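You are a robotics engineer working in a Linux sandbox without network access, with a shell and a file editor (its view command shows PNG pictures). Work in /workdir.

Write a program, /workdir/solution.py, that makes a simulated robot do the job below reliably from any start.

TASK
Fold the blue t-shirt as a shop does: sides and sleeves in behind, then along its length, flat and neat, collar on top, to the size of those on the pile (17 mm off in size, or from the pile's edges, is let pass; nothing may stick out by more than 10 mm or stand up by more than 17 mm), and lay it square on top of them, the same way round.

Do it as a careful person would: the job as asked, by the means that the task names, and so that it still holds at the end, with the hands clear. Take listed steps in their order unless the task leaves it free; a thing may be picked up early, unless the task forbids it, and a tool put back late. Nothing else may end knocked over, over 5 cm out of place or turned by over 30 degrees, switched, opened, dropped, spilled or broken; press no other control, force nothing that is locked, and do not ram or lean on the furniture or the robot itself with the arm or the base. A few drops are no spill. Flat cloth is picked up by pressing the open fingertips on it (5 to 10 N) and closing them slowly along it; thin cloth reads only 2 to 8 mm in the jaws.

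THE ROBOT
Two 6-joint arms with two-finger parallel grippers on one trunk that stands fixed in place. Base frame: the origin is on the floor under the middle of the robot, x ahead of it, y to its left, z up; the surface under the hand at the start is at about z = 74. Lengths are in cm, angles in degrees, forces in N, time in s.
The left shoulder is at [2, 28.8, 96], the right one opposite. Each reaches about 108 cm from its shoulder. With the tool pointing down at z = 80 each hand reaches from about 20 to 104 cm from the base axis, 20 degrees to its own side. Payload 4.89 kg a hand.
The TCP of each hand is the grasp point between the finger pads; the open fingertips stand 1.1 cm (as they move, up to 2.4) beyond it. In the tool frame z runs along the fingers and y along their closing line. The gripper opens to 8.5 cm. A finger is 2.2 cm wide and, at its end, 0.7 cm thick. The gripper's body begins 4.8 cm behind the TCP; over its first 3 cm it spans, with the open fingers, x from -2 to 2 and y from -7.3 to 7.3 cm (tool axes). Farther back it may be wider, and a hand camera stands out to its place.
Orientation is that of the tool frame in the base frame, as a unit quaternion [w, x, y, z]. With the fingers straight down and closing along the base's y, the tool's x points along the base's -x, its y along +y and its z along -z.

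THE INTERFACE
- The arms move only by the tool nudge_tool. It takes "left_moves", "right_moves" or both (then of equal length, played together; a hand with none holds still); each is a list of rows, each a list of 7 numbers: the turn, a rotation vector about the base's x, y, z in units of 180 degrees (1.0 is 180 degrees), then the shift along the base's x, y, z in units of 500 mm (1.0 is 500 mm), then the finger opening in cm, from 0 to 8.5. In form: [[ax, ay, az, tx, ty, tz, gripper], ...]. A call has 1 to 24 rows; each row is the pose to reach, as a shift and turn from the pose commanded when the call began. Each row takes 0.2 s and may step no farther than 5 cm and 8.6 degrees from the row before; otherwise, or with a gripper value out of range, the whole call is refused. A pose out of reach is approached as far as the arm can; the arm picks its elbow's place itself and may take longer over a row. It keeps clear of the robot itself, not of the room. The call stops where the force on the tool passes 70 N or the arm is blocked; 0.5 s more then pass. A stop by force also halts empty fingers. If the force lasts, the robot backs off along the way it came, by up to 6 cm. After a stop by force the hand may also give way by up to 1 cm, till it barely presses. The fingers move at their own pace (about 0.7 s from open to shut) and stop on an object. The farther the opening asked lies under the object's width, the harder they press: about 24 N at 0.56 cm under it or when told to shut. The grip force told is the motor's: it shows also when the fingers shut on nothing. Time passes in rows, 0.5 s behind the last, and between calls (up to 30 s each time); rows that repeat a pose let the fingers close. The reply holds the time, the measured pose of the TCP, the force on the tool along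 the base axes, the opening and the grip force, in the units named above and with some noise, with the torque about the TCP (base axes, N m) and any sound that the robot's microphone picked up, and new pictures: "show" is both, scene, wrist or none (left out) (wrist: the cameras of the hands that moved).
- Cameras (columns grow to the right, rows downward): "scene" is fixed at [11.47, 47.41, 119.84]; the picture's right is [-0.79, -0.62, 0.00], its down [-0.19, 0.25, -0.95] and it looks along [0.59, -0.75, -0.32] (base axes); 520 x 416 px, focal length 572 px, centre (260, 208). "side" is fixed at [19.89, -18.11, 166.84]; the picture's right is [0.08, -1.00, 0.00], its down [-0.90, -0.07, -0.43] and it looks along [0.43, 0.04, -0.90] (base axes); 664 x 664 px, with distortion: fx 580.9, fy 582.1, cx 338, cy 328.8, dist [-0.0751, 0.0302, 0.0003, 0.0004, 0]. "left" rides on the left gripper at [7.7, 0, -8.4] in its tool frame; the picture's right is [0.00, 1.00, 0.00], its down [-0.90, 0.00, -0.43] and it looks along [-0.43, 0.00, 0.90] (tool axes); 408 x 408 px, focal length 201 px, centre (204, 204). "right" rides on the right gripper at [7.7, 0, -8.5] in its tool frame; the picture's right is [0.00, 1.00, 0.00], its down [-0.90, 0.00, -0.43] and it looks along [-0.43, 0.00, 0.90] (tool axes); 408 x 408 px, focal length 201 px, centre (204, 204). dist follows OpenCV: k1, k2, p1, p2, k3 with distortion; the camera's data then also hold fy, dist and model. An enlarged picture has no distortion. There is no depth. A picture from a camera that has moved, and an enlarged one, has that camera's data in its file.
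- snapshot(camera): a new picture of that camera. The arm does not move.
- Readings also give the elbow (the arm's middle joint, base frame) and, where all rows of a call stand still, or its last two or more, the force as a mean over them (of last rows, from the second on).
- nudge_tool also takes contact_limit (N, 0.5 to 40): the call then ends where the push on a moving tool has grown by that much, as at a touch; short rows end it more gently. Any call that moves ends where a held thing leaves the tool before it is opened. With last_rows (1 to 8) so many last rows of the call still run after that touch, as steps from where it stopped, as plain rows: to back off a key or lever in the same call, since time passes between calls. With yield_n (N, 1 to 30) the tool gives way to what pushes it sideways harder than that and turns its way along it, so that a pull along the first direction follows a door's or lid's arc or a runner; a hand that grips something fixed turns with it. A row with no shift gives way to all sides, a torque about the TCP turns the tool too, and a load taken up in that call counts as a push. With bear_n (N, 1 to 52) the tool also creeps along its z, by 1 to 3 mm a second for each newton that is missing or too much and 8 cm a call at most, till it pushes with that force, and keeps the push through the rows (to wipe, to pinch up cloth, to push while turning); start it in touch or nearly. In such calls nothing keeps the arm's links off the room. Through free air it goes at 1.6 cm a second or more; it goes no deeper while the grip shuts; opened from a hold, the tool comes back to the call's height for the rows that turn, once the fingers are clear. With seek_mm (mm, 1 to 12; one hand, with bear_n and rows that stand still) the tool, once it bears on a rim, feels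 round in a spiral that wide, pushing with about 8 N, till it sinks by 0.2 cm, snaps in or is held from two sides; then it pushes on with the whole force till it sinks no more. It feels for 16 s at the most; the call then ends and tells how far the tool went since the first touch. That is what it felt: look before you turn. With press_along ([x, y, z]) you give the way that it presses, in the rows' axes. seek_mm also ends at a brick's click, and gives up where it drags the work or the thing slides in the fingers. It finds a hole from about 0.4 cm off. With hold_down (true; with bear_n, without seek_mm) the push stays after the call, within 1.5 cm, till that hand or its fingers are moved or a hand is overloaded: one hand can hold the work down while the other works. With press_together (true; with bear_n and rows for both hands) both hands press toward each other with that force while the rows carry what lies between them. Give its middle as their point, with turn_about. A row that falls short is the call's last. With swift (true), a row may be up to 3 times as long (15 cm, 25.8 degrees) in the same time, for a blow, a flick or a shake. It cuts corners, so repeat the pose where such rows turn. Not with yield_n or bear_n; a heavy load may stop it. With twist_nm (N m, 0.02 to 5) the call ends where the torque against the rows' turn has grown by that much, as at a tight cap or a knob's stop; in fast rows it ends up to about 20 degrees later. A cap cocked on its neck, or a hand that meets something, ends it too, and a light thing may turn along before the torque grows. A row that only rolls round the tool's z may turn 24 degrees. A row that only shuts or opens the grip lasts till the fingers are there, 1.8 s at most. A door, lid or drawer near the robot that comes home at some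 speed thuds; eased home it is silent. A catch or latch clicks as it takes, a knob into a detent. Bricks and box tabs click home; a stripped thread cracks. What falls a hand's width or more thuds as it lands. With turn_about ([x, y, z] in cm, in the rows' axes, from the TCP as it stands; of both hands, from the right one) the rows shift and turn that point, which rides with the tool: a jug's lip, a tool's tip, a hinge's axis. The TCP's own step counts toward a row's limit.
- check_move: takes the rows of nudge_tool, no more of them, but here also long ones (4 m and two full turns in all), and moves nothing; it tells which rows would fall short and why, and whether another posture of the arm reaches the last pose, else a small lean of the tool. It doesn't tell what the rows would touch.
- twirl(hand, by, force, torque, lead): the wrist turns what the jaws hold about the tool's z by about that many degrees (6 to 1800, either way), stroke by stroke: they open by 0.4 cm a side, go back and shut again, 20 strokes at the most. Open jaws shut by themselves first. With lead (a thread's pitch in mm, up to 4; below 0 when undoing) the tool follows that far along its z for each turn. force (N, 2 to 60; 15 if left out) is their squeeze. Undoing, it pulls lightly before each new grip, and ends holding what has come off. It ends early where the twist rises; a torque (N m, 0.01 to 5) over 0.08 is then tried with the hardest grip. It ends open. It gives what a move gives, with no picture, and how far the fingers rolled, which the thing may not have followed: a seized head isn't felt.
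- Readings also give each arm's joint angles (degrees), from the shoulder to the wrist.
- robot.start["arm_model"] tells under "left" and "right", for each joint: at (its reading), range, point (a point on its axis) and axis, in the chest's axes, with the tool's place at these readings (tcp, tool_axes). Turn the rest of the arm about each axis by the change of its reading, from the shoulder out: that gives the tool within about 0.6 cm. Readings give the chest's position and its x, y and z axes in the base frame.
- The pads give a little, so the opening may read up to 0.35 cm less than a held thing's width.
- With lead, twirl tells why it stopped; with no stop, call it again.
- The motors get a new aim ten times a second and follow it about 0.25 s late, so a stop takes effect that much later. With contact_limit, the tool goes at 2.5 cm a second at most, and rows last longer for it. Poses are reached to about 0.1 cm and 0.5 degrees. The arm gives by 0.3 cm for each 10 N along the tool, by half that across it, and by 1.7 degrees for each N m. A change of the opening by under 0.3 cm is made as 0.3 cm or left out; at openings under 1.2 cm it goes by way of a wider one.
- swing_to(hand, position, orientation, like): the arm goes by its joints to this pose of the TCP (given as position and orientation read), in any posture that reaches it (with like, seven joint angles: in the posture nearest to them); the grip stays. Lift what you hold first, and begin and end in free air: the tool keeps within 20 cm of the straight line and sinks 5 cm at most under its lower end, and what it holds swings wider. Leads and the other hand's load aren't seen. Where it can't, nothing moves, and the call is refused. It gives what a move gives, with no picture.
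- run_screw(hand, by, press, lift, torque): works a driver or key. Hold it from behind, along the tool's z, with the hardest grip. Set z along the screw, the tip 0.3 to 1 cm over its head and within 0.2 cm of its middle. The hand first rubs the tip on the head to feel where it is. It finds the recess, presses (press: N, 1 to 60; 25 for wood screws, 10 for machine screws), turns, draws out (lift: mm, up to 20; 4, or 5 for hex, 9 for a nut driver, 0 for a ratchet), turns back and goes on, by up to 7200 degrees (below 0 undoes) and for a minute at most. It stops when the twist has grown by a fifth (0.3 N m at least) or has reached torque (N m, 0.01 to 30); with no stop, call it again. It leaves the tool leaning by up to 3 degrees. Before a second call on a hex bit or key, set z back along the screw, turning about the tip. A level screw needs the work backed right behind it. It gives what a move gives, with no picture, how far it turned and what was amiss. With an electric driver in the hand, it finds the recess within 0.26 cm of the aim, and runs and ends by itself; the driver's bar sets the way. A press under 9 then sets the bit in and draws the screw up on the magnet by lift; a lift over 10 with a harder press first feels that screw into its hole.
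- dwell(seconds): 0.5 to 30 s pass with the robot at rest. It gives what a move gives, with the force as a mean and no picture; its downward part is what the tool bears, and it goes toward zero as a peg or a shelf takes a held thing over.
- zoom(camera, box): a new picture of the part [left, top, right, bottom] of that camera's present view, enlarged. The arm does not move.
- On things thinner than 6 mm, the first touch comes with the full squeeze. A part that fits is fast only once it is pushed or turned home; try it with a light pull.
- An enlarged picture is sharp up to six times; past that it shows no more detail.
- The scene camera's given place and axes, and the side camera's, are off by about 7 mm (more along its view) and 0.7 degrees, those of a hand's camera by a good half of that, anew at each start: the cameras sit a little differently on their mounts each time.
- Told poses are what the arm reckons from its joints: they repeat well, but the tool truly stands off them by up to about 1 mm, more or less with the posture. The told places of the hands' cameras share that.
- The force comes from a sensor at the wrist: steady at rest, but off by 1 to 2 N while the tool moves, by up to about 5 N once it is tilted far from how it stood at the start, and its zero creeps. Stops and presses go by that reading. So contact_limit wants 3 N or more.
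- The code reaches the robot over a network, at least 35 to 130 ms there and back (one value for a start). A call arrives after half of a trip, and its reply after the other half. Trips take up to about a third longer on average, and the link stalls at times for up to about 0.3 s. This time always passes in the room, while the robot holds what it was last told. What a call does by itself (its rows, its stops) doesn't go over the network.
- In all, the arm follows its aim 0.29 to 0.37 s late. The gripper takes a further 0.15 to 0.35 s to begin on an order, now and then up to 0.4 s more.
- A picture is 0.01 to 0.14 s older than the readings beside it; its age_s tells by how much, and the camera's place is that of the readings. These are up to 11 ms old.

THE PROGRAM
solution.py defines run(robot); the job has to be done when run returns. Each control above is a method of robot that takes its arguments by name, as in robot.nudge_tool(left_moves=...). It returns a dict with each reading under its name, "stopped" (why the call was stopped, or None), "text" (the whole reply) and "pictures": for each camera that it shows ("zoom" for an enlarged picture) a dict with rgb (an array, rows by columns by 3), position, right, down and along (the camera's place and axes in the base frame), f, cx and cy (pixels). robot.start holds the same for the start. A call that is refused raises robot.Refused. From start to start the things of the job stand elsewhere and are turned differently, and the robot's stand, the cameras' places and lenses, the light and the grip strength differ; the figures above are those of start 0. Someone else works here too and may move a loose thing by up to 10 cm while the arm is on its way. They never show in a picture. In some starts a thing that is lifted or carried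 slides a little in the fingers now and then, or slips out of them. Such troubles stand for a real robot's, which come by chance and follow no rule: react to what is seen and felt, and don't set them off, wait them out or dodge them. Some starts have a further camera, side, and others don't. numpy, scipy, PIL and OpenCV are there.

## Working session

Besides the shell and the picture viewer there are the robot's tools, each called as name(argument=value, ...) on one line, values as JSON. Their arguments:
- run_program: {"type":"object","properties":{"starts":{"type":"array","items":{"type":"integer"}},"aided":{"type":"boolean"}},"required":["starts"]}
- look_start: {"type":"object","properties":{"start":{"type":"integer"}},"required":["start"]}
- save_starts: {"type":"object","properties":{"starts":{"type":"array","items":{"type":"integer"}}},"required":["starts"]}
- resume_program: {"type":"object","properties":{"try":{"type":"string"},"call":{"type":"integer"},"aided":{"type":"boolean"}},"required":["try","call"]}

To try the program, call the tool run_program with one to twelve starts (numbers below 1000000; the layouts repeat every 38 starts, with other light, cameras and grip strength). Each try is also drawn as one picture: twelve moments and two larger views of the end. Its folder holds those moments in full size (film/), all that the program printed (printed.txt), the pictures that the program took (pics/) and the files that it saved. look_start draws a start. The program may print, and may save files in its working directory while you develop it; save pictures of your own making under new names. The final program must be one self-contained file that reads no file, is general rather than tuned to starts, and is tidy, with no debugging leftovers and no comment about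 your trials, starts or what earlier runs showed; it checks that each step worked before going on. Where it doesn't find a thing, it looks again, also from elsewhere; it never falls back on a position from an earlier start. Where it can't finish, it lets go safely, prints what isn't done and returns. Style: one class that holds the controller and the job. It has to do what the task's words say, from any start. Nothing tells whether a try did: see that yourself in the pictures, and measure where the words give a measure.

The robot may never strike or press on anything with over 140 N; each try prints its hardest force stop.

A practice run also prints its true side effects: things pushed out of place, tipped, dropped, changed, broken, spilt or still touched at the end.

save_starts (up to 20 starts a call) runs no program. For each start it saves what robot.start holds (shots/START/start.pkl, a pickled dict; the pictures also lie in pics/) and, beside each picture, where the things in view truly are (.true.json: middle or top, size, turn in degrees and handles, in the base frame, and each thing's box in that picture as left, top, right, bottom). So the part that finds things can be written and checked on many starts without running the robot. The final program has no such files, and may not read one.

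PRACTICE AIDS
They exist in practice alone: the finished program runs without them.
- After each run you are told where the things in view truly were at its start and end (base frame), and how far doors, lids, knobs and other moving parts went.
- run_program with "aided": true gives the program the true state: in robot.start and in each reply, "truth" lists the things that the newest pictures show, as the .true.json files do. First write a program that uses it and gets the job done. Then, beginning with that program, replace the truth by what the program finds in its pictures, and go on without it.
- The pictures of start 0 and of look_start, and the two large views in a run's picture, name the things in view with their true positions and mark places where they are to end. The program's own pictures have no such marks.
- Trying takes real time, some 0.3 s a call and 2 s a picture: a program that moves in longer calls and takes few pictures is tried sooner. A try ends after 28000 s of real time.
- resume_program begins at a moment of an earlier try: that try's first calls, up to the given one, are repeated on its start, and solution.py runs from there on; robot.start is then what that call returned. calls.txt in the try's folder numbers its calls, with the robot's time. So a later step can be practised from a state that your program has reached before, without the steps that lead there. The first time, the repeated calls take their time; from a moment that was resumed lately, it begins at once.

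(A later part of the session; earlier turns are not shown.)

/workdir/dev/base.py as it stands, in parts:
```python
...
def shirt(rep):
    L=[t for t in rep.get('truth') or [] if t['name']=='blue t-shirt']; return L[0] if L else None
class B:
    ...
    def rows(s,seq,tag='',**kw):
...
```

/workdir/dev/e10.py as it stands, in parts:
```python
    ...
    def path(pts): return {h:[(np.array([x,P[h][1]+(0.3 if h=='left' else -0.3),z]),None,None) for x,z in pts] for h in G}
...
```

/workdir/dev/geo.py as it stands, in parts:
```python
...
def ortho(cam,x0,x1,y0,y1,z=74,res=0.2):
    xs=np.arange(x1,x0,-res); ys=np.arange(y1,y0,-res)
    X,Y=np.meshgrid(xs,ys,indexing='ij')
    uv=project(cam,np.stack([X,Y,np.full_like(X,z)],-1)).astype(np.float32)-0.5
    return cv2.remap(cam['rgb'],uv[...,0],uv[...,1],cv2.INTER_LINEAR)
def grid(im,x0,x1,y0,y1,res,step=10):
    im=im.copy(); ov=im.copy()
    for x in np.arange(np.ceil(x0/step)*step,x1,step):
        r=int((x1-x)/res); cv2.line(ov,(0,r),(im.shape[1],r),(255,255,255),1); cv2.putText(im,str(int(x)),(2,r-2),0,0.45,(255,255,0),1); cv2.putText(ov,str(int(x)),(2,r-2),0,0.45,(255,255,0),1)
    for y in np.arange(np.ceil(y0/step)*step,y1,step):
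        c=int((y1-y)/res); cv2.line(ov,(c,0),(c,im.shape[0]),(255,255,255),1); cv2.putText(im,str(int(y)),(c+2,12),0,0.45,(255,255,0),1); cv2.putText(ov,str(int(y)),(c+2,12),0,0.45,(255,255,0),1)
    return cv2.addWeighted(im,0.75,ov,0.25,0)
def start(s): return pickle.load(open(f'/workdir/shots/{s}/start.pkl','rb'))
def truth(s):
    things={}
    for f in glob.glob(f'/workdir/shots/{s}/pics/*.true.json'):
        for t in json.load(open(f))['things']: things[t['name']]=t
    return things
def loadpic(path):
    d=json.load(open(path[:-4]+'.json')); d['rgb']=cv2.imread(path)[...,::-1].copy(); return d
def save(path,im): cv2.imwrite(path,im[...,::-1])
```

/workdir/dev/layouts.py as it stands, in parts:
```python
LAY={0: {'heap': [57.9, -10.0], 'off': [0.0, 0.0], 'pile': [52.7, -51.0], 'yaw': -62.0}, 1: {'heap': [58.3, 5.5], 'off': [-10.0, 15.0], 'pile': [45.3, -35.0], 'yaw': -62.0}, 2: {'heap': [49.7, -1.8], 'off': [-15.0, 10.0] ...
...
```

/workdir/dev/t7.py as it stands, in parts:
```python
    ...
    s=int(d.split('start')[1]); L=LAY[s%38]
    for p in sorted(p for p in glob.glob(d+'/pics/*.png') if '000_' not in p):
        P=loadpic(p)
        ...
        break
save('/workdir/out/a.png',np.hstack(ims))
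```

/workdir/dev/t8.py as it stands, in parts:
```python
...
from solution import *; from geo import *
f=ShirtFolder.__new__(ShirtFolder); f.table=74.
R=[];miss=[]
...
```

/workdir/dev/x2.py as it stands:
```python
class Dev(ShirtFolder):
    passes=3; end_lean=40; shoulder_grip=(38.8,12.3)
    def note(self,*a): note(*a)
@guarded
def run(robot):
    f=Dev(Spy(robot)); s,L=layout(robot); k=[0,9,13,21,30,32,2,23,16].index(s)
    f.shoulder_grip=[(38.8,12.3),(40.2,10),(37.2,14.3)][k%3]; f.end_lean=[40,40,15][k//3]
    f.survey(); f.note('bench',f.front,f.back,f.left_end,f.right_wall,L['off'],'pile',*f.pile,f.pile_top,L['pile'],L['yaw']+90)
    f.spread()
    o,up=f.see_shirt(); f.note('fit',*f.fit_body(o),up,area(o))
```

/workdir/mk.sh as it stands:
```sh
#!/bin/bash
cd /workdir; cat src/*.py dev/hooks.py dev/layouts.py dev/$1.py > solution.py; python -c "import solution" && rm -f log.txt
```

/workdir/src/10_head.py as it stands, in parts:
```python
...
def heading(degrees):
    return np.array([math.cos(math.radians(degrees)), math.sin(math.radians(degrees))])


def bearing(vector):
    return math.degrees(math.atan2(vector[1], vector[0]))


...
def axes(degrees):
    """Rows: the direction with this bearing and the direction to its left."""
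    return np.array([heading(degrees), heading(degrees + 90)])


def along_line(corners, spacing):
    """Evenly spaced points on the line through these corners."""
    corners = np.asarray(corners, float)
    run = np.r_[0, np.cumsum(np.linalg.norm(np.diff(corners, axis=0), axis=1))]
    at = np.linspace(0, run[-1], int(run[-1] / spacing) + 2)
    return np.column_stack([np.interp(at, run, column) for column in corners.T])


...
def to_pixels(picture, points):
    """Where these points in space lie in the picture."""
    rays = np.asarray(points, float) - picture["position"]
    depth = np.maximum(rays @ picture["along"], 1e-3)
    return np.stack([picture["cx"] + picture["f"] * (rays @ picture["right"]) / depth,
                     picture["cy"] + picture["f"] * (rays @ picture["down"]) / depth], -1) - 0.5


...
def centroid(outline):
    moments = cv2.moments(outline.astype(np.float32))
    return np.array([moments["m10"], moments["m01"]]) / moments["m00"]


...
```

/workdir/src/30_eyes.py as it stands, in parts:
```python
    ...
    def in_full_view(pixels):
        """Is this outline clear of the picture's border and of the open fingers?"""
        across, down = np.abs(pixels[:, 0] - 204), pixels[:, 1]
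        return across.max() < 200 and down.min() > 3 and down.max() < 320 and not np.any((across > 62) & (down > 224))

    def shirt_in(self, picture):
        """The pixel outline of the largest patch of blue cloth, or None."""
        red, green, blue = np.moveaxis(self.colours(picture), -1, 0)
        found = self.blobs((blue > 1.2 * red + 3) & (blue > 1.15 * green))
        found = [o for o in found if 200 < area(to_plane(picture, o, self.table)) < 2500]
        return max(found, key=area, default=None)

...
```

```bash
cd /workdir; sed -i 's/f.pile_top/f.pile_level/' dev/x2.py; ./mk.sh x2
cat > dev/mock.py <<'E'
"""Offline smoke test: python dev/mock.py start [stage-list]; a paper model of the shirt."""
import sys,os,copy,math; sys.path[:0]=['/workdir','/workdir/dev']; os.chdir('/tmp')
import numpy as np, cv2, solution as S
from scipy.spatial.transform import Rotation as R
from geo import start,truth,save
HALF=[(0,0),(0,15.2),(25.7,15.2),(23,19),(30,21.5),(37,15),(40.5,9.5),(43.5,4.5),(42.7,0)]
def full(h): h=np.array(h,float); return np.r_[h,(h*(1,-1))[::-1][1:-1]]
SH={'flat':full(HALF),'rough':full([(0,0),(0,12),(20,13),(36,8),(38,0)]),
    'strip':full([(0,0),(0,9),(40.5,9),(43.5,4.5),(42.7,0)]),'pack':full([(21,0),(21,9),(40.5,9),(43.5,4.5),(42.7,0)])}
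class Mock:
    class Refused(Exception): pass
    def __init__(s,n,script):
        s.start=start(n); s.L=S.LAY[n%38]; s.start['truth']=list(truth(n).values()); s.script=list(script)
        s.rep={k:copy.deepcopy(v) for k,v in s.start.items() if k not in('pictures',)}
        s.rep.update(stopped=None,text='')
        s.poly=np.array(s.L['heap'])+np.array([(13,0),(5,8),(-7,8),(-13,0),(-6,-8),(7,-8)])@S.axes(125); s.face=False
        s.held={}; s.track=[]; s.log=[]; s.level=74.3
    def pose(s,h):
        w,x,y,z=s.rep[h+'_orientation']; return np.array(s.rep[h+'_position'],float),R.from_quat([x,y,z,w])
    def nudge_tool(s,left_moves=None,right_moves=None,**o):
        ms={h:m for h,m in(('left',left_moves),('right',right_moves)) if m}
        assert len({len(m) for m in ms.values()})==1 and 1<=len(next(iter(ms.values())))<=24
        released=False; paths={}
        for h,m in ms.items():
            p,q=s.pose(h); lp,lq=p,q; paths[h]=[]
            for r in m:
                assert 0<=r[6]<=8.5 and all(type(v) is float for v in r),r
                np_,nq=p+50*np.array(r[3:6]),R.from_rotvec(np.pi*np.array(r[:3]))*q
                assert np.linalg.norm(np_-lp)<=5 and (nq*lq.inv()).magnitude()<=math.radians(8.6)
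                lp,lq=np_,nq; paths[h].append((lp,lq))
            x,y,z,w=lq.as_quat(); s.rep[h+'_position']=lp.tolist(); s.rep[h+'_orientation']=[w,x,y,z]
            g=m[-1][6]; s.rep[h+'_grip_width']=max(g,0.3)
            if g==0 and h not in s.held: s.held[h]=lp
            if g>0 and h in s.held: released=True
        s.log.append(paths)
        if s.held and not released: s.track.append({h:s.pose(h)[0] for h in s.held})
        if released:
            if s.script: s.script.pop(0)(s)
            s.held={}; s.track=[]
        s.rep['time']+=0.2*len(m)+0.5
        return copy.deepcopy(s.rep)
    def snapshot(s,camera):
        p,q=s.pose(camera); P=dict(position=p+q.apply([7.7,0,-8.4]),right=q.apply([0,1,0]),down=q.apply([-.903,0,-.43]),along=q.apply([-.43,0,.903]),f=201,cx=204,cy=204)
        im=np.full((408,408,3),110,np.uint8); off=np.array(s.L['off'])
        def fill(poly,z,c):
            poly=S.along_line(np.r_[poly,poly[:1]],1); pts=np.c_[poly,np.full(len(poly),z)]
            pts=pts[(pts-P['position'])@P['along']>3]
            if len(pts)>2: cv2.fillPoly(im,[np.round(S.to_pixels(P,pts)*8).astype(np.int32)],c,shift=3)
        fill(off+np.array([(33,-75),(95,-75),(95,80),(33,80)]),74,(170,130,85))
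        fill(off+np.array([(57,24),(67,24),(67,34),(57,34)]),74,(150,30,30))
        A=S.axes(s.L['yaw']+90)
        fill(s.L['pile']+np.array([(11,9),(11,-9),(-11,-9),(-11,9)])@A,77.1,(170,135,45))
        fill(s.L['pile']+np.array([(7,3),(7,-3),(6.3,-3),(6.3,3)])@A,78,(140,110,36))
        fill(s.poly,s.level,(45,80,130))
        if s.face: fill(S.centroid(s.poly)+np.array([(2,2),(2,-2),(-2,-2),(-2,2)]),s.level,(220,220,220))
        P['rgb']=im; return dict(pictures={camera:P},text='',stopped=None)
    def dwell(s,seconds): return copy.deepcopy(s.rep)
def lay(kind,by,face):
    def go(s):
        a,b=[np.mean([p[:2] for p in t.values()],0) for t in (s.track[-2],s.track[-1])]
        way=round(S.bearing(b-a)/90)*90; s.face=face
        s.poly=b+(SH[kind]-((40,0) if by=='top' else (1,0)))@S.axes(way if by=='top' else way+180); s.frame=(b+40*S.heading(way+180),way)
    return go
def keep(kind):
    def go(s): s.poly=s.frame[0]+(SH[kind] if isinstance(kind,str) else kind)@S.axes(s.frame[1])
    return go
def onpile(s):
    s.poly=s.L['pile']+(SH['pack']-(32.25,0))@S.axes(s.L['yaw']+90); s.level=79.3; s.face=True
h=np.array(HALF,float); ONE=np.r_[h,[(43.5,-4.5),(40.5,-9),(0,-9)]]
SCRIPT=[lay('rough','top',True),lay('flat','hem',True),lay('flat','top',False),keep(ONE),keep('strip'),keep('pack'),onpile]
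if __name__=='__main__':
    for n in map(int,sys.argv[1:]):
        m=Mock(n,SCRIPT); S.run(m); print(n,'time',round(m.rep['time']),'left',len(m.script))
E
python dev/mock.py 0 9 21; grep -e '  >' -e Error /tmp/log.txt | cut -c1-200
```

```text
0 time 75 left 4
9 time 97 left 4
21 time 75 left 4
  > bench 32.97 94.97 23.97 -74.99 [0.0, 0.0] pile [52.71, -50.99] 28.0 22.15 18.17 77.1 [52.7, -51.0] 28.0
  > fit [48.19, -42.1] 81.93 0.36 False 301.7
  > grips [[63.92, -18.61], [51.92, -1.19]] 180.0
  > fit [60.49, -28.7] 98.92 0.65 True 840.42
  > grips [[45.32, -21.59], [65.85, -21.53]] -90.18
  > fit [37.2, -0.03] 0.05 1.0 True 1333.31
  > grips [[74.32, 11.77], [74.74, -11.34]] -0.05
  > fit [79.7, -0.01] -179.99 1.0 False 1341.05
  > bench 47.97 109.97 29.16 -69.89 [15.0, 5.0] pile [74.05, -38.88] 17.0 22.15 18.2 77.1 [74.0, -38.9] 17.0
  > fit [88.54, 19.2] -98.83 0.36 False 302.3
  > grips [[84.13, -21.58], [72.43, -4.1]] 180.0
  > fit [65.08, -24.89] 80.78 0.66 True 841.28
  > grips [[59.87, -17.82], [80.5, -17.65]] -90.48
  > fit [52.19, 0.07] 0.16 1.0 True 1332.98
  > grips [[91.26, 9.32], [91.1, -8.81]] -0.16
  > fit [93.5, 0.02] -179.91 1.0 False 1335.97
  > bench 38.08 100.08 -1.01 -99.73 [5.0, -25.0] pile [58.11, -71.69] -24.0 22.13 18.17 77.1 [58.1, -71.7] -24.0
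  > fit [55.24, -67.61] 81.84 0.36 False 302.01
  > grips [[70.97, -44.12], [58.97, -26.7]] 180.0
  > fit [65.58, -2.11] -99.65 0.65 True 839.27
  > grips [[70.66, -9.27], [50.42, -9.02]] 90.71
  > fit [42.3, -25.02] 0.05 1.0 True 1333.31
  > grips [[79.43, -13.21], [79.84, -36.33]] -0.05
  > fit [84.81, -25.0] -179.99 1.0 False 1341.05
```

run_program(starts=[0,9,13,21,30,32,2,23,16], aided=true)

```text
start 0: the program ran to its end; ended at 101 s after 44 calls; force stops 0; side effects: none; picture: runs/020_start0/film.png
truly, at the start (base frame, cm): blue t-shirt middle [57.9, -10.0, 76.6], its own corners (two of the hem, then the upper outer ends) [[59.6, -10.8, 74.1], [56.6, -4.8, 74.1], [54.7, -1.1, 74.5], [64.0, -17.8, 74.1]], the middle of its top edge [58.6, 1.5, 74.1], 24% lying open; folded yellow t-shirt middle [52.7, -51.0, 77.1], turned -62.0 degrees; folded grey t-shirt middle [53.4, -50.6, 75.0], turned -64.0 degrees; worn drive wheel middle [45.5, 25.0, 74.8], turned -90.0 degrees; scrap tray middle [62.5, 29.0, 75.1], turned -94.0 degrees; new drive wheel middle [49.5, 32.0, 74.8], turned -90.0 degrees
truly, at the end (base frame, cm): blue t-shirt middle [59.1, -0.8, 74.4], its own corners (two of the hem, then the upper outer ends) [[36.9, 14.3, 76.2], [38.4, -15.1, 75.6], [69.5, -24.2, 74.1], [71.0, 20.3, 74.3]], the middle of its top edge [78.4, -1.2, 74.2], 96% lying open; new drive wheel middle [49.5, 32.0, 74.8], turned -90.0 degrees; worn drive wheel middle [45.5, 25.0, 74.8], turned -90.0 degrees; scrap tray middle [62.5, 29.0, 75.1], turned -94.0 degrees; extruder leaflet middle [82.9, 45.0, 87.3], turned -90.0 degrees

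start 9: the program ran to its end; ended at 109 s after 54 calls; force stops 0; side effects: none; picture: runs/020_start9/film.png
truly, at the start (base frame, cm): blue t-shirt middle [78.4, -12.8, 76.6], its own corners (two of the hem, then the upper outer ends) [[80.0, -13.8, 74.1], [77.8, -7.5, 74.1], [76.3, -3.5, 74.5], [83.5, -21.3, 74.1]], the middle of its top edge [80.5, -1.5, 74.1], 24% lying open; folded yellow t-shirt middle [74.0, -38.9, 77.1], turned -73.0 degrees; folded grey t-shirt middle [74.9, -37.8, 75.0], turned -75.0 degrees; worn drive wheel middle [60.5, 30.0, 74.8], turned -90.0 degrees; new drive wheel middle [64.5, 37.0, 74.8], turned -90.0 degrees; scrap tray middle [77.5, 34.0, 75.1], turned -94.0 degrees
truly, at the end (base frame, cm): blue t-shirt middle [69.1, 0.1, 74.8], its own corners (two of the hem, then the upper outer ends) [[88.0, 5.2, 74.2], [85.2, -8.9, 74.1], [59.7, -20.8, 74.6], [63.0, 12.6, 74.4]], the middle of its top edge [50.3, 1.2, 74.2], 70% lying open; worn drive wheel middle [60.5, 30.0, 74.8], turned -90.0 degrees; new drive wheel middle [64.5, 37.0, 74.8], turned -90.0 degrees; scrap tray middle [77.5, 34.0, 75.1], turned -94.0 degrees

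start 13: the program ran to its end; ended at 102 s after 45 calls; force stops 0; side effects: none; picture: runs/020_start13/film.png
truly, at the start (base frame, cm): blue t-shirt middle [57.0, 1.3, 76.6], its own corners (two of the hem, then the upper outer ends) [[58.7, 0.6, 74.1], [55.5, 6.4, 74.1], [53.4, 10.1, 74.5], [63.4, -6.2, 74.1]], the middle of its top edge [57.3, 12.8, 74.1], 24% lying open; folded yellow t-shirt middle [67.6, -42.6, 77.1], turned -59.0 degrees; folded grey t-shirt middle [68.2, -42.1, 75.0], turned -62.0 degrees; worn drive wheel middle [45.5, 35.0, 74.8], turned -90.0 degrees; scrap tray middle [62.5, 39.0, 75.1], turned -94.0 degrees; new drive wheel middle [49.5, 42.0, 74.8], turned -90.0 degrees
truly, at the end (base frame, cm): blue t-shirt middle [52.7, 2.5, 75.6], its own corners (two of the hem, then the upper outer ends) [[71.9, 4.3, 74.2], [46.8, 1.1, 74.1], [30.6, -2.8, 68.8], [73.7, 3.7, 75.3]], the middle of its top edge [51.2, -0.6, 75.8], 29% lying open; folded yellow t-shirt middle [67.6, -42.6, 77.1], turned -59.0 degrees; folded grey t-shirt middle [68.2, -42.1, 75.0], turned -62.0 degrees

start 21: the program ran to its end; ended at 105 s after 44 calls; force stops 0; side effects: none; picture: runs/020_start21/film.png
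truly, at the start (base frame, cm): blue t-shirt middle [65.0, -35.5, 76.6], its own corners (two of the hem, then the upper outer ends) [[66.9, -35.5, 74.1], [61.6, -31.4, 74.1], [58.2, -28.8, 74.5], [73.8, -39.9, 74.1]], the middle of its top edge [60.7, -24.8, 74.1], 24% lying open; worn drive wheel middle [50.5, 0.0, 74.8], turned -90.0 degrees; new drive wheel middle [54.5, 7.0, 74.8], turned -90.0 degrees; scrap tray middle [67.5, 4.0, 75.1], turned -94.0 degrees; folded yellow t-shirt middle [58.1, -71.7, 77.1], turned -114.0 degrees; folded grey t-shirt middle [59.0, -71.3, 75.0], turned -117.0 degrees; extruder leaflet middle [87.9, 20.0, 87.3], turned -90.0 degrees
truly, at the end (base frame, cm): blue t-shirt middle [68.6, -25.0, 74.7], its own corners (two of the hem, then the upper outer ends) [[83.7, -41.4, 75.1], [88.8, -16.4, 74.2], [67.3, -6.6, 74.1], [54.8, -44.8, 76.0]], the middle of its top edge [53.5, -19.0, 74.6], 82% lying open; worn drive wheel middle [50.5, 0.0, 74.8], turned -90.0 degrees; new drive wheel middle [54.5, 7.0, 74.8], turned -90.0 degrees; scrap tray middle [67.5, 4.0, 75.1], turned -94.0 degrees

start 30: the program ran to its end; ended at 94 s after 42 calls; force stops 0; side effects: none; picture: runs/020_start30/film.png
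truly, at the start (base frame, cm): blue t-shirt middle [57.7, -11.0, 76.6], its own corners (two of the hem, then the upper outer ends) [[59.5, -11.5, 74.1], [55.6, -6.1, 74.1], [53.0, -2.8, 74.5], [65.0, -17.6, 74.1]], the middle of its top edge [56.4, 0.4, 74.1], 24% lying open; folded yellow t-shirt middle [55.1, -45.8, 77.1], turned -121.0 degrees; folded grey t-shirt middle [55.9, -45.6, 75.0], turned -124.0 degrees; scrap tray middle [52.5, 34.0, 75.1], turned -94.0 degrees; worn drive wheel middle [35.5, 30.0, 74.8], turned -90.0 degrees; new drive wheel middle [39.5, 37.0, 74.8], turned -90.0 degrees
truly, at the end (base frame, cm): blue t-shirt middle [46.8, 0.2, 74.6], its own corners (two of the hem, then the upper outer ends) [[68.2, 16.7, 74.2], [67.5, -12.6, 74.3], [40.6, -20.1, 74.1], [40.6, 10.2, 77.1]], the middle of its top edge [28.5, -1.5, 74.2], 81% lying open; folded yellow t-shirt middle [55.1, -45.8, 77.1], turned -121.0 degrees; folded grey t-shirt middle [55.9, -45.6, 75.0], turned -124.0 degrees

start 32: the program ran to its end; ended at 100 s after 44 calls; force stops 1, the hardest at 76 N; side effects: none; picture: runs/020_start32/film.png
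truly, at the start (base frame, cm): blue t-shirt middle [48.9, -23.3, 76.6], its own corners (two of the hem, then the upper outer ends) [[50.8, -23.7, 74.1], [46.6, -18.5, 74.1], [44.0, -15.2, 74.5], [56.5, -29.6, 74.1]], the middle of its top edge [47.3, -11.9, 74.1], 24% lying open; folded yellow t-shirt middle [46.4, -48.9, 77.1], turned -89.0 degrees; folded grey t-shirt middle [47.4, -48.5, 75.0], turned -92.0 degrees; scrap tray middle [47.5, 24.0, 75.1], turned -94.0 degrees; extruder leaflet middle [67.9, 40.0, 87.3], turned -90.0 degrees; worn drive wheel middle [30.5, 20.0, 74.8], turned -90.0 degrees; new drive wheel middle [34.5, 27.0, 74.8], turned -90.0 degrees
truly, at the end (base frame, cm): blue t-shirt middle [46.7, -8.0, 75.5], its own corners (two of the hem, then the upper outer ends) [[43.9, -3.7, 74.2], [23.1, -6.7, 75.2], [35.6, -18.1, 74.1], [69.6, 2.7, 75.9]], the middle of its top edge [57.0, -11.0, 74.8], 38% lying open; scrap tray middle [47.5, 24.0, 75.1], turned -94.0 degrees; new drive wheel middle [34.5, 27.0, 74.8], turned -90.0 degrees; worn drive wheel middle [30.5, 20.0, 74.8], turned -90.0 degrees; extruder leaflet middle [67.9, 40.0, 87.3], turned -90.0 degrees

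start 2: the program ran to its end; ended at 104 s after 44 calls; force stops 0; side effects: none; picture: runs/020_start2/film.png
truly, at the start (base frame, cm): blue t-shirt middle [49.7, -1.8, 76.6], its own corners (two of the hem, then the upper outer ends) [[51.6, -1.6, 74.1], [46.1, 2.2, 74.1], [42.6, 4.5, 74.5], [58.8, -5.6, 74.1]], the middle of its top edge [44.8, 8.7, 74.1], 24% lying open; folded yellow t-shirt middle [54.2, -45.6, 77.1], turned -88.0 degrees; folded grey t-shirt middle [55.2, -45.1, 75.0], turned -91.0 degrees; scrap tray middle [47.5, 39.0, 75.1], turned -94.0 degrees; worn drive wheel middle [30.5, 35.0, 74.8], turned -90.0 degrees; new drive wheel middle [34.5, 42.0, 74.8], turned -90.0 degrees
truly, at the end (base frame, cm): blue t-shirt middle [43.2, 0.5, 74.6], its own corners (two of the hem, then the upper outer ends) [[24.7, 13.0, 75.7], [23.5, -10.8, 75.7], [53.7, -22.5, 74.1], [54.5, 19.4, 74.1]], the middle of its top edge [62.7, 0.4, 75.3], 84% lying open; scrap tray middle [47.5, 39.0, 75.1], turned -94.0 degrees; worn drive wheel middle [30.5, 35.0, 74.8], turned -90.0 degrees; new drive wheel middle [34.5, 42.0, 74.8], turned -90.0 degrees

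start 23: the program ran to its end; ended at 107 s after 45 calls; force stops 0; side effects: none; picture: runs/020_start23/film.png
truly, at the start (base frame, cm): blue t-shirt middle [75.7, -2.8, 76.6], its own corners (two of the hem, then the upper outer ends) [[77.4, -3.7, 74.1], [74.8, 2.5, 74.1], [73.1, 6.3, 74.5], [81.3, -10.9, 74.1]], the middle of its top edge [77.2, 8.6, 74.1], 24% lying open; worn drive wheel middle [60.5, 40.0, 74.8], turned -90.0 degrees; folded yellow t-shirt middle [78.0, -35.7, 77.1], turned -112.0 degrees; folded grey t-shirt middle [78.9, -35.3, 75.0], turned -115.0 degrees; new drive wheel middle [64.5, 47.0, 74.8], turned -90.0 degrees; scrap tray middle [77.5, 44.0, 75.1], turned -94.0 degrees
truly, at the end (base frame, cm): blue t-shirt middle [76.4, -5.5, 74.9], its own corners (two of the hem, then the upper outer ends) [[91.5, 12.8, 75.5], [61.3, 15.5, 74.5], [56.3, -18.9, 74.8], [87.4, -19.6, 76.9]], the middle of its top edge [77.7, -14.0, 74.2], 75% lying open; folded yellow t-shirt middle [78.0, -35.7, 77.1], turned -112.0 degrees; folded grey t-shirt middle [78.9, -35.3, 75.0], turned -115.0 degrees

start 16: the program ran to its end; ended at 98 s after 44 calls; force stops 0; side effects: none; picture: runs/020_start16/film.png
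truly, at the start (base frame, cm): blue t-shirt middle [39.0, -0.3, 76.6], its own corners (two of the hem, then the upper outer ends) [[40.4, -1.6, 74.1], [39.6, 5.1, 74.1], [39.0, 9.2, 74.5], [42.1, -9.6, 74.1]], the middle of its top edge [43.6, 10.3, 74.1], 24% lying open; folded yellow t-shirt middle [53.5, -40.9, 77.1], turned -118.0 degrees; folded grey t-shirt middle [54.4, -40.5, 75.0], turned -121.0 degrees; scrap tray middle [47.5, 39.0, 75.1], turned -94.0 degrees; extruder leaflet middle [67.9, 55.0, 87.3], turned -90.0 degrees
truly, at the end (base frame, cm): blue t-shirt middle [41.7, 0.5, 74.6], its own corners (two of the hem, then the upper outer ends) [[63.0, 15.7, 74.2], [63.2, -15.0, 75.1], [31.5, -15.4, 74.1], [32.0, 15.8, 74.1]], the middle of its top edge [35.4, 0.0, 74.7], 81% lying open; scrap tray middle [47.5, 39.0, 75.1], turned -94.0 degrees; worn drive wheel middle [30.5, 35.0, 74.8], turned -90.0 degrees; new drive wheel middle [34.5, 42.0, 74.8], turned -90.0 degrees; extruder leaflet middle [67.9, 55.0, 87.3], turned -90.0 degrees
```

```bash
cd /workdir; for s in 0 9 13 21 30 32 2 23 16; do echo == $s; grep -h -e "  >" -e '!' -e Error runs/020_start$s/log.txt | grep -v grips | cut -c1-160; done
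```

```text
== 0
  > bench 32.9 95.4 24.62 -75.24 [0.0, 0.0] pile [52.24, -51.42] 29.0 21.72 18.3 78.2 [52.7, -51.0] 28.0
  > fit [79.95, -34.89] 129.4 0.42 False 345.15
  > fit [65.2, -20.86] 115.12 0.89 False 1095.46
  > fit [52.71, -24.76] 80.9 0.74 False 1012.1
    ! ["stopped in row 6 (right hand): the force on the tool changed by as much as was asked; the commanded pose now lies on the row's line, as far along as the
  > fit [35.98, -0.97] -0.75 0.95 True 1455.67
== 9
  > bench 47.91 108.91 28.36 -69.6 [15.0, 5.0] pile [73.66, -39.34] 18.0 21.66 17.94 77.1 [74.0, -38.9] 17.0
  > fit [95.75, -41.77] 119.46 0.4 False 314.43
    ! ["stopped in row 7 (left hand): the force on the tool changed by as much as was asked; the commanded pose now lies on the row's line, as far along as the 
  > fit [69.63, 31.2] -86.31 0.66 False 899.9
    ! ["stopped in row 7 (right hand): the force on the tool changed by as much as was asked; the commanded pose now lies on the row's line, as far along as the
  > fit [49.24, 1.36] 1.07 0.96 True 1247.41
  > fit [47.51, -2.49] 2.82 0.8 False 997.16
== 13
  > bench 33.0 95.0 33.91 -65.04 [0.0, 10.0] pile [67.8, -43.15] 32.5 22.08 19.53 77.7 [67.6, -42.6] 31.0
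  > fit [60.57, 34.82] -90.81 0.41 False 311.01
  > fit [53.77, 30.51] -83.2 0.76 False 915.47
    ! ["stopped in row 6 (right hand): the force on the tool changed by as much as was asked; the commanded pose now lies on the row's line, as far along as the
  > fit [36.31, -2.16] -0.66 0.85 True 1251.89
    ! ['left hand out of reach, approached as far as the arm can: row 18 (row 18: the arm would meet the other arm; short by 0.4 cm and 3.0 degrees)', 'right ha
  > fit [79.31, -11.5] 166.01 0.47 True 354.43
== 21
  > bench 38.2 99.7 -0.3 -98.69 [5.0, -25.0] pile [58.05, -71.16] -24.0 21.93 18.07 77.0 [58.1, -71.7] -24.0
  > fit [95.92, -48.04] 154.81 0.41 False 325.72
    ! ["stopped in row 7 (left hand): the force on the tool changed by as much as was asked; the commanded pose now lies on the row's line, as far along as the 
  > fit [86.96, -35.5] 179.41 0.77 True 935.61
    ! ["stopped in row 6 (left hand): the force on the tool changed by as much as was asked; the commanded pose now lies on the row's line, as far along as the 
  > fit [67.22, -7.31] -101.14 0.74 False 1020.68
    ! ["stopped in row 7 (left hand): the force on the tool changed by as much as was asked; the commanded pose now lies on the row's line, as far along as the 
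    ! ["right hand out of reach, approached as far as the arm can: row 17 (row 17: the arm would meet the robot's body; short by 2.8 cm and 5.0 degrees)"]
  > fit [90.44, -35.34] 145.41 0.79 True 1185.26
== 30
  > bench 23.47 84.47 29.18 -70.04 [-10.0, 5.0] pile [54.85, -46.19] -29.5 22.2 18.55 76.9 [55.1, -45.8] -31.0
  > fit [55.67, 22.5] -82.72 0.42 False 313.2
    ! ["stopped in row 7 (right hand): the force on the tool changed by as much as was asked; the commanded pose now lies on the row's line, as far along as the
  > fit [54.38, -18.3] 104.72 0.85 False 986.97
    ! ["stopped in row 7 (right hand): the force on the tool changed by as much as was asked; the commanded pose now lies on the row's line, as far along as the
  > fit [28.06, -1.55] -0.8 0.97 True 1342.9
  > fit [29.02, -4.71] 17.65 0.82 False 1193.52
== 32
  > bench 18.65 81.15 19.39 -80.01 [-15.0, -5.0] pile [46.0, -48.82] 2.0 21.87 18.04 77.9 [46.4, -48.9] 1.0
  > fit [47.31, 10.32] -82.66 0.42 False 306.66
    ! ["stopped in row 7 (right hand): the force on the tool changed by as much as was asked; the commanded pose now lies on the row's line, as far along as the
  > fit [49.17, -27.32] 105.68 0.79 False 977.24
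    ! ["stopped in row 6 (right hand): the force on the tool changed by as much as was asked; the commanded pose now lies on the row's line, as far along as the
    ! ["right hand out of reach, approached as far as the arm can: row 17 (row 17: the arm would meet the robot's body; short by 3.3 cm and 6.0 degrees)"]
  > fit [25.6, -9.38] 3.19 0.85 True 1103.95
    ! ['stops so far: 1', 'stopped in row 16 (left hand): the arm was blocked (arm near the other arm); the commanded pose is now the measured one']
    ! ['stops so far: 2, the hardest at 76 N', 'stopped in row 8 (left hand): the force on the tool passed its limit at 76 N (the readings are from after the st
    ! ['stops so far: 2, the hardest at 76 N']
    ! ['stops so far: 2, the hardest at 76 N']
    ! ['stops so far: 2, the hardest at 76 N']
  > fit [63.67, 14.77] -135.44 0.59 True 506.4
== 2
  > bench 17.96 78.46 34.38 -64.37 [-15.0, 10.0] pile [54.74, -45.34] 5.0 22.21 18.25 77.5 [54.2, -45.6] 2.0
  > fit [81.67, -12.85] 157.71 0.42 False 331.56
  > fit [48.1, -17.4] 112.1 0.89 False 1065.28
  > fit [15.63, 1.4] -0.46 0.85 False 958.55
    ! ["stopped in row 5 (left hand): the force on the tool changed by as much as was asked; the commanded pose now lies on the row's line, as far along as the 
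  > fit [21.41, 4.96] -16.62 0.82 True 1235.5
== 23
  > bench 47.4 108.9 38.91 -59.69 [15.0, 15.0] pile [77.92, -35.41] -22.5 21.81 18.04 77.8 [78.0, -35.7] -22.0
  > fit [81.55, 30.47] -95.21 0.41 False 323.07
  > fit [81.29, -16.45] 119.18 0.77 False 1030.3
    ! ["stopped in row 6 (right hand): the force on the tool changed by as much as was asked; the commanded pose now lies on the row's line, as far along as the
  > fit [95.61, -1.34] 179.12 0.82 True 1019.18
  > fit [73.93, -26.56] 82.48 0.79 True 1075.21
== 16
  > bench 18.28 80.28 35.48 -64.82 [-15.0, 10.0] pile [53.64, -40.9] -26.5 22.09 18.64 77.2 [53.5, -40.9] -28.0
  > fit [53.68, 30.25] -110.56 0.41 False 327.97
    ! ["stopped in row 7 (right hand): the force on the tool changed by as much as was asked; the commanded pose now lies on the row's line, as far along as the
  > fit [41.52, 29.32] -92.29 0.81 False 1011.56
    ! ["stopped in row 5 (right hand): the force on the tool changed by as much as was asked; the commanded pose now lies on the row's line, as far along as the
  > fit [21.05, -0.19] -1.01 0.99 True 1342.21
  > fit [70.93, 0.7] 179.74 0.79 False 1141.3
```

```bash
cd /workdir; cat > dev/seq.py <<'E'
# seq.py run first_call px starts... : top views of the shirt after each step
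import sys,re,glob; sys.path[:0]=['/workdir','/workdir/dev']
import os; os.chdir('/tmp')
import numpy as np, cv2
from geo import *
import importlib.util
src=''.join(open(f).read() for f in sorted(glob.glob('/workdir/src/*.py'))); S={}; exec(src,S)
f=S['ShirtFolder'].__new__(S['ShirtFolder']); f.table=74.
run,first,px=sys.argv[1],int(sys.argv[2]),int(sys.argv[3]); H=float(os.environ.get('H',30)); rows=[]
for s in sys.argv[4:]:
    d=f'/workdir/runs/{run}_start{s}'; row=[]
    for p in sorted(glob.glob(d+'/pics/*.png')):
        n=int(os.path.basename(p)[:3])
        if n<first or 'side' in p or 'scene' in p or 'zoom' in p: continue
        P=loadpic(p); o=f.shirt_in(P)
        if o is None or not f.in_full_view(o): continue
        o=S['to_plane'](P,o,74.5); c=(o.min(0)+o.max(0))/2; res=2*H/px
        im=ortho(P,c[0]-H,c[0]+H,c[1]-H,c[1]+H,74.5,res)[:px,:px].astype(np.float32)
        g=190/np.percentile(im[...,2],97); im=np.clip(im*g,0,255).astype(np.uint8)
        im=grid(im,c[0]-H,c[0]+H,c[1]-H,c[1]+H,res) if os.environ.get('G') else im.copy()
        cv2.putText(im,f'{s}:{n}',(3,px-5),0,0.5,(255,0,0),1,cv2.LINE_AA); row.append(im)
    rows.append(row[-int(os.environ.get('N',99)):])
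if os.environ.get('C'):
    allr=sum(rows,[]); C=int(os.environ['C']); rows=[allr[i:i+C] for i in range(0,len(allr),C)]
W=max(map(len,rows)); save('/workdir/out/a.png',np.vstack([np.hstack(r+[np.zeros((px,px,3),np.uint8)]*(W-len(r))) for r in rows]))
E
N=3 C=6 python dev/seq.py 020 20 300 0 9 13 21 30 32 2 23 16
```

```text
(no output)
```

View /workdir/out/a.png

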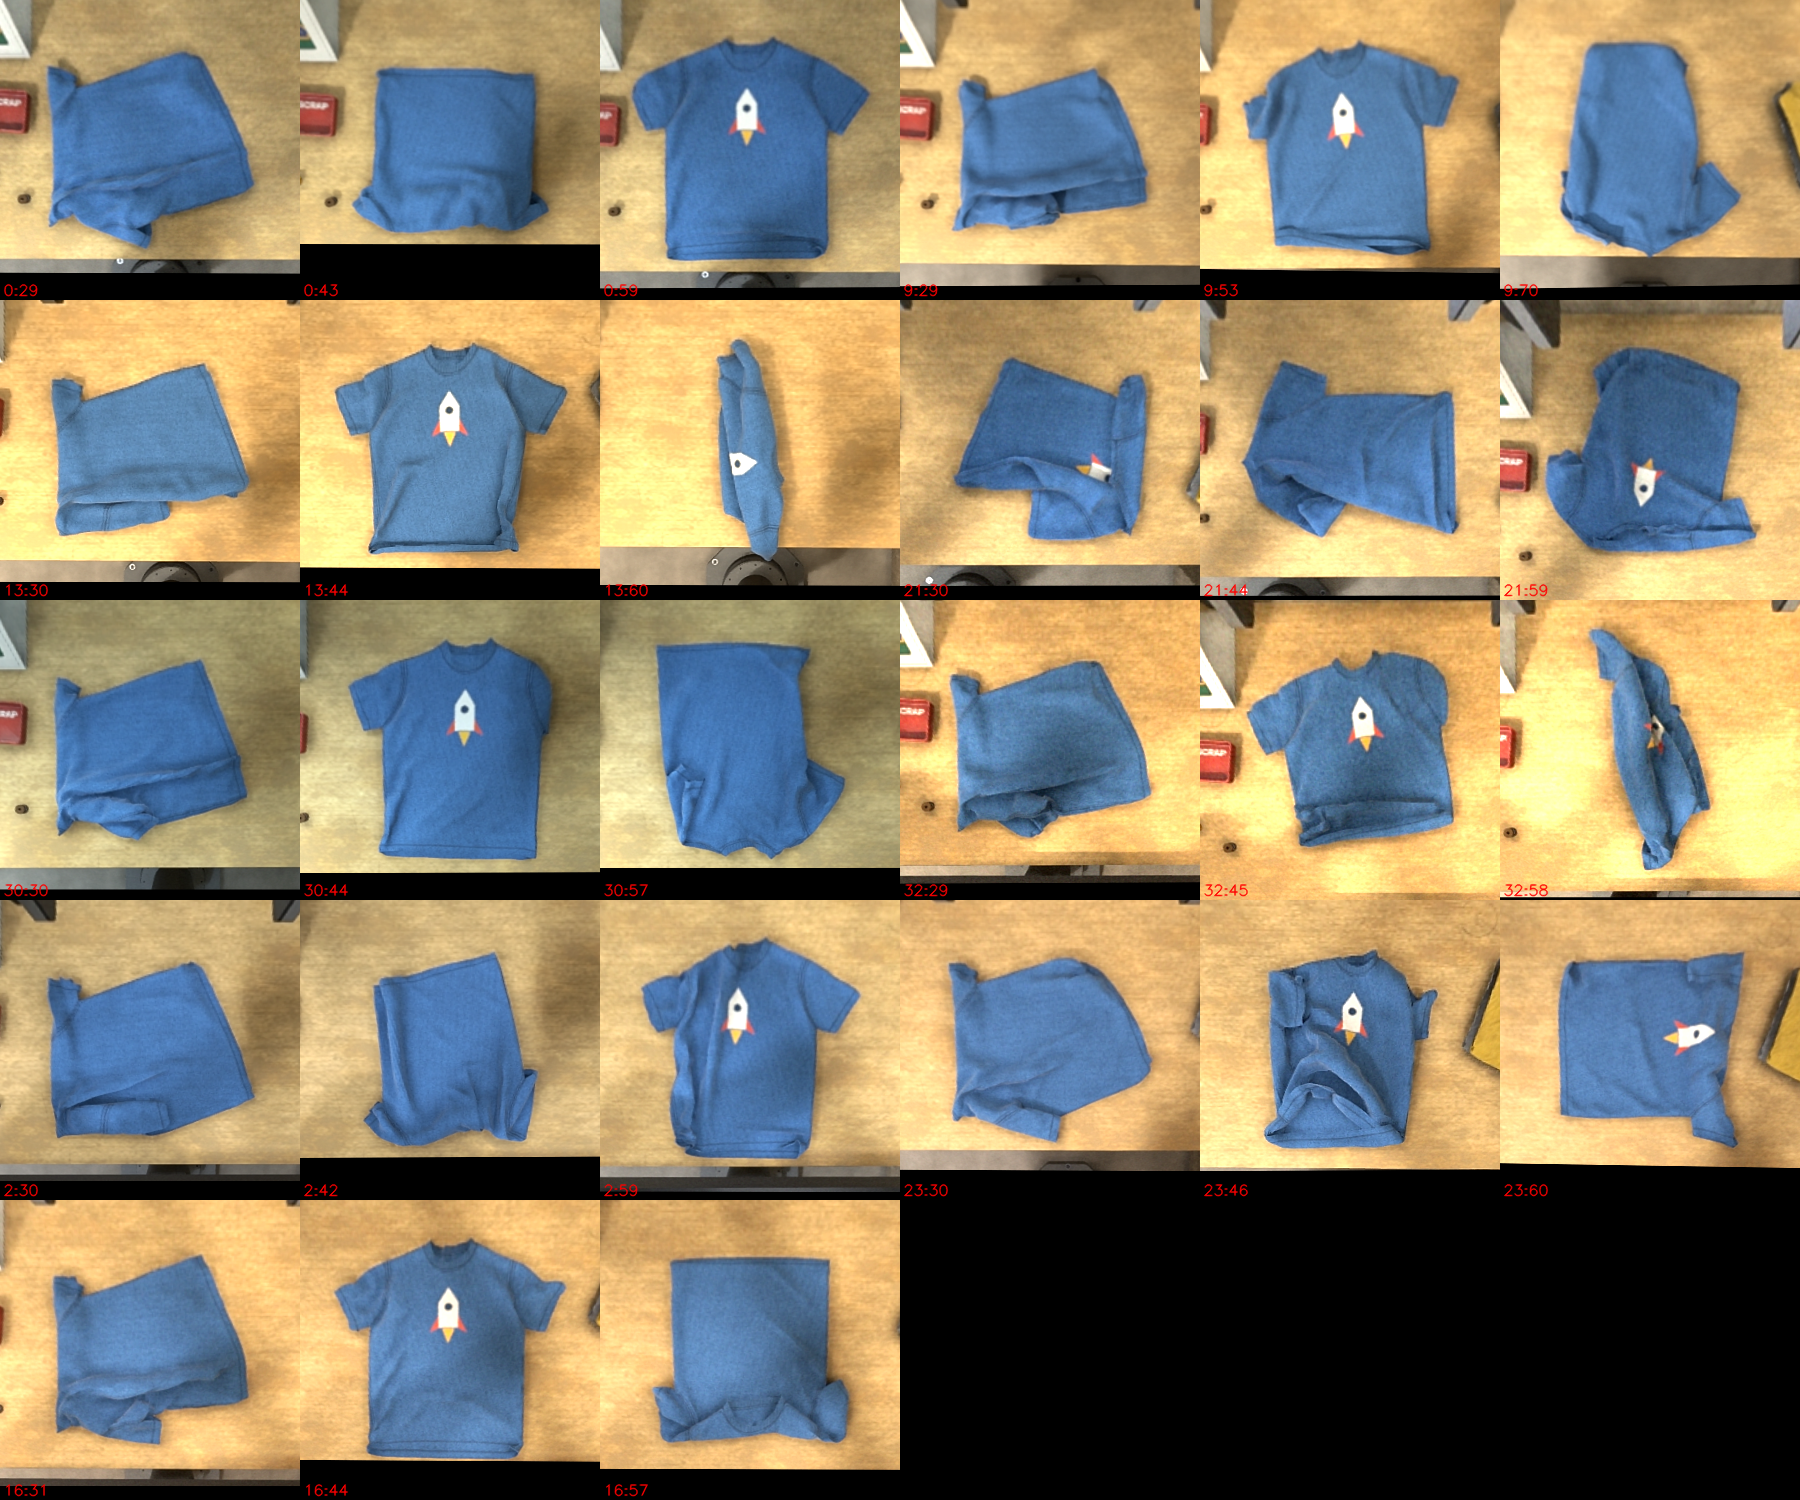

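```bash
cd /workdir; sed -n '/^\[32\]/,$p' runs/020_start32/log.txt | grep -v '    T' | cut -c1-230 | head -16; echo; sed -n '/^\[34\]/,$p' runs/020_start13/log.txt | grep -v '    T' | cut -c1-330 | head -10; echo; sed -n '/^\[33\]/,$p' runs/020_start9/log.txt | grep -v '    T' | cut -c1-150 | head -20; grep -B1 "robot's body" runs/020_start{21,32}/log.txt | grep '^.*\[[0-9]*\] nudg' | cut -c1-170
```

```text
[32] nudg let_go<put_down t=74 |l [34.4, 3.4, 92.4] F0 w1.95 g0 |r [37.0, -22.3, 92.4] F1 w1.95 g0
[33] nudg look<find t=77 |l [43.6, 19.4, 108.5] F0 w8.53 g0 |r [44.1, -9.5, 117.5] F1 w8.53 g0
[34] snap look<find t=0
  > fit [25.6, -9.38] 3.19 0.85 True 1103.95
  > grips [[37.05, -22.34], [56.68, 13.91]] 180.0
[35] nudg pinch<relay t=80 |l [56.7, 13.8, 76.8] F1 w3.56 g0 |r [37.0, -22.4, 76.8] F1 w3.51 g0
[36] nudg pinch<relay t=84 |l [56.7, 13.9, 76.6] F6 w0.39 g21 |r [37.0, -22.4, 76.8] F7 w0.44 g21
[37] nudg follow<relay t=86 |l [58.2, 14.0, 100.2] F1 w0.39 g21 |r [38.6, -22.2, 100.2] F1 w0.44 g21
[38] nudg follow<relay t=88 |l [59.7, 16.6, 100.4] F2 w0.39 g21 |r [37.2, -24.9, 100.4] F2 w0.44 g21
[39] nudg follow<relay t=92 |l [72.9, 14.1, 117.6] F1 w0.39 g21 |r [28.3, 3.3, 117.6] F2 w0.44 g20
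    ! ['stops so far: 1', 'stopped in row 16 (left hand): the arm was blocked (arm near the other arm); the commanded pose is now the measured one']
[40] nudg put_down<relay t=94 |l [73.0, -3.2, 117.7] F11 w0.39 g21 |r [28.6, -14.8, 115.9] F3 w0.44 g21
    ! ['stops so far: 2, the hardest at 76 N', 'stopped in row 8 (left hand): the force on the tool passed its limit at 76 N (the readings are from after the stop); the commanded pose is now the measured one']
[41] nudg let_go<put_down t=95 |l [73.3, -3.0, 117.0] F14 w2.0 g0 |r [28.6, -14.7, 115.9] F1 w2.03 g0
    ! ['stops so far: 2, the hardest at 76 N']
[42] nudg let_go<put_down t=96 |l [72.6, -3.0, 128.3] F2 w2.0 g0 |r [28.6, -14.8, 126.9] F1 w2.03 g0

[34] nudg pinch<relay t=79 |l [70.1, 18.2, 76.9] F1 w3.48 g0 |r [70.0, -23.2, 76.9] F0 w3.52 g0
[35] nudg pinch<relay t=82 |l [70.1, 18.1, 76.7] F6 w0.4 g30 |r [70.0, -23.2, 76.7] F7 w0.36 g30
[36] nudg follow<relay t=84 |l [64.5, 18.3, 100.1] F1 w0.4 g30 |r [64.5, -23.3, 100.1] F0 w0.36 g30
[37] nudg follow<relay t=87 |l [64.7, 21.2, 100.5] F2 w0.4 g30 |r [64.6, -26.1, 100.4] F2 w0.36 g30
[38] nudg follow<relay t=91 |l [87.4, 22.3, 121.3] F1 w0.4 g30 |r [43.0, 15.8, 121.4] F1 w0.36 g29
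    ! ['left hand out of reach, approached as far as the arm can: row 18 (row 18: the arm would meet the other arm; short by 0.4 cm and 3.0 degrees)', 'right hand out of reach, approached as far as the arm can: row 18 (row 18: the arm would meet the other arm; short by 1.5 cm and 2.0 degrees)']
[39] nudg put_down<relay t=94 |l [72.5, 5.5, 81.5] F0 w0.36 g30 |r [27.5, -1.0, 81.5] F1 w0.36 g30
[40] nudg let_go<put_down t=96 |l [72.5, 5.6, 81.4] F1 w1.96 g0 |r [27.5, -0.8, 81.4] F1 w2.04 g0
[41] nudg let_go<put_down t=97 |l [72.5, 5.5, 92.4] F1 w1.96 g0 |r [27.4, -0.9, 92.4] F1 w2.04 g0
[42] nudg look<find t=100 |l [58.4, 2.3, 117.5] F1 w8.52 g0 |r [52.0, -26.7, 108.5] F1 w8.52 g0

[33] snap look<find t=0
[34] nudg look<find t=76 |l [73.9, 0.7, 120.4] F2 w8.51 g0 |r [52.0, -28.4, 108.4] F1 w8.48 g0
[35] snap look<find t=0
[36] nudg look<find t=78 |l [71.5, 1.5, 125.5] F1 w8.51 g0 |r [52.1, -27.8, 108.6] F1 w8.48 g0
[37] snap look<find t=0
[38] nudg look<find t=80 |l [52.0, 4.0, 108.5] F1 w8.51 g0 |r [76.3, -25.0, 117.4] F1 w8.48 g0
[39] snap look<find t=0
[40] nudg look<find t=82 |l [72.3, 0.9, 120.4] F2 w8.51 g0 |r [52.0, -28.2, 108.4] F1 w8.48 g0
[41] snap look<find t=0
  > fit [49.24, 1.36] 1.07 0.96 True 1247.41
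  > grips [[88.02, 11.34], [89.25, -7.59]] -1.07
[42] nudg pinch<relay t=86 |l [88.0, 11.3, 76.9] F1 w3.53 g0 |r [89.2, -7.6, 77.0] F1 w3.53 g0
[43] nudg pinch<relay t=90 |l [88.1, 11.3, 76.6] F7 w0.25 g41 |r [89.3, -7.6, 76.6] F7 w0.31 g41
[44] nudg follow<relay t=92 |l [79.7, 11.2, 99.9] F2 w0.25 g41 |r [81.0, -8.0, 99.9] F1 w0.31 g41
[45] nudg follow<relay t=95 |l [95.5, 9.8, 118.3] F2 w0.25 g41 |r [95.5, -9.7, 118.3] F2 w0.31 g40
[46] nudg follow<relay t=99 |l [53.4, 9.5, 77.2] F2 w0.25 g40 |r [53.4, -9.5, 77.1] F2 w0.31 g42
[47] nudg let_go<relay t=101 |l [53.3, 9.4, 77.2] F1 w2.04 g0 |r [53.3, -9.5, 77.2] F3 w2.04 g0
[48] nudg let_go<relay t=102 |l [50.3, 9.5, 88.2] F1 w2.04 g0 |r [50.3, -9.5, 88.2] F2 w2.04 g0
[49] nudg look<find t=106 |l [52.0, 29.0, 108.4] F1 w8.51 g0 |r [76.2, -0.2, 117.4] F1 w8.51 g0
[50] snap look<find t=0
runs/020_start21/log.txt-[39] nudg follow<relay t=96 |l [43.7, -10.2, 77.1] F2 w0.24 g33 |r [46.1, -38.4, 78.7] F1 w0.31 g34
runs/020_start32/log.txt-[29] nudg follow<relay t=67 |l [27.3, 8.3, 79.1] F4 w0.29 g21 |r [30.1, -17.5, 80.8] F1 w0.36 g20
```

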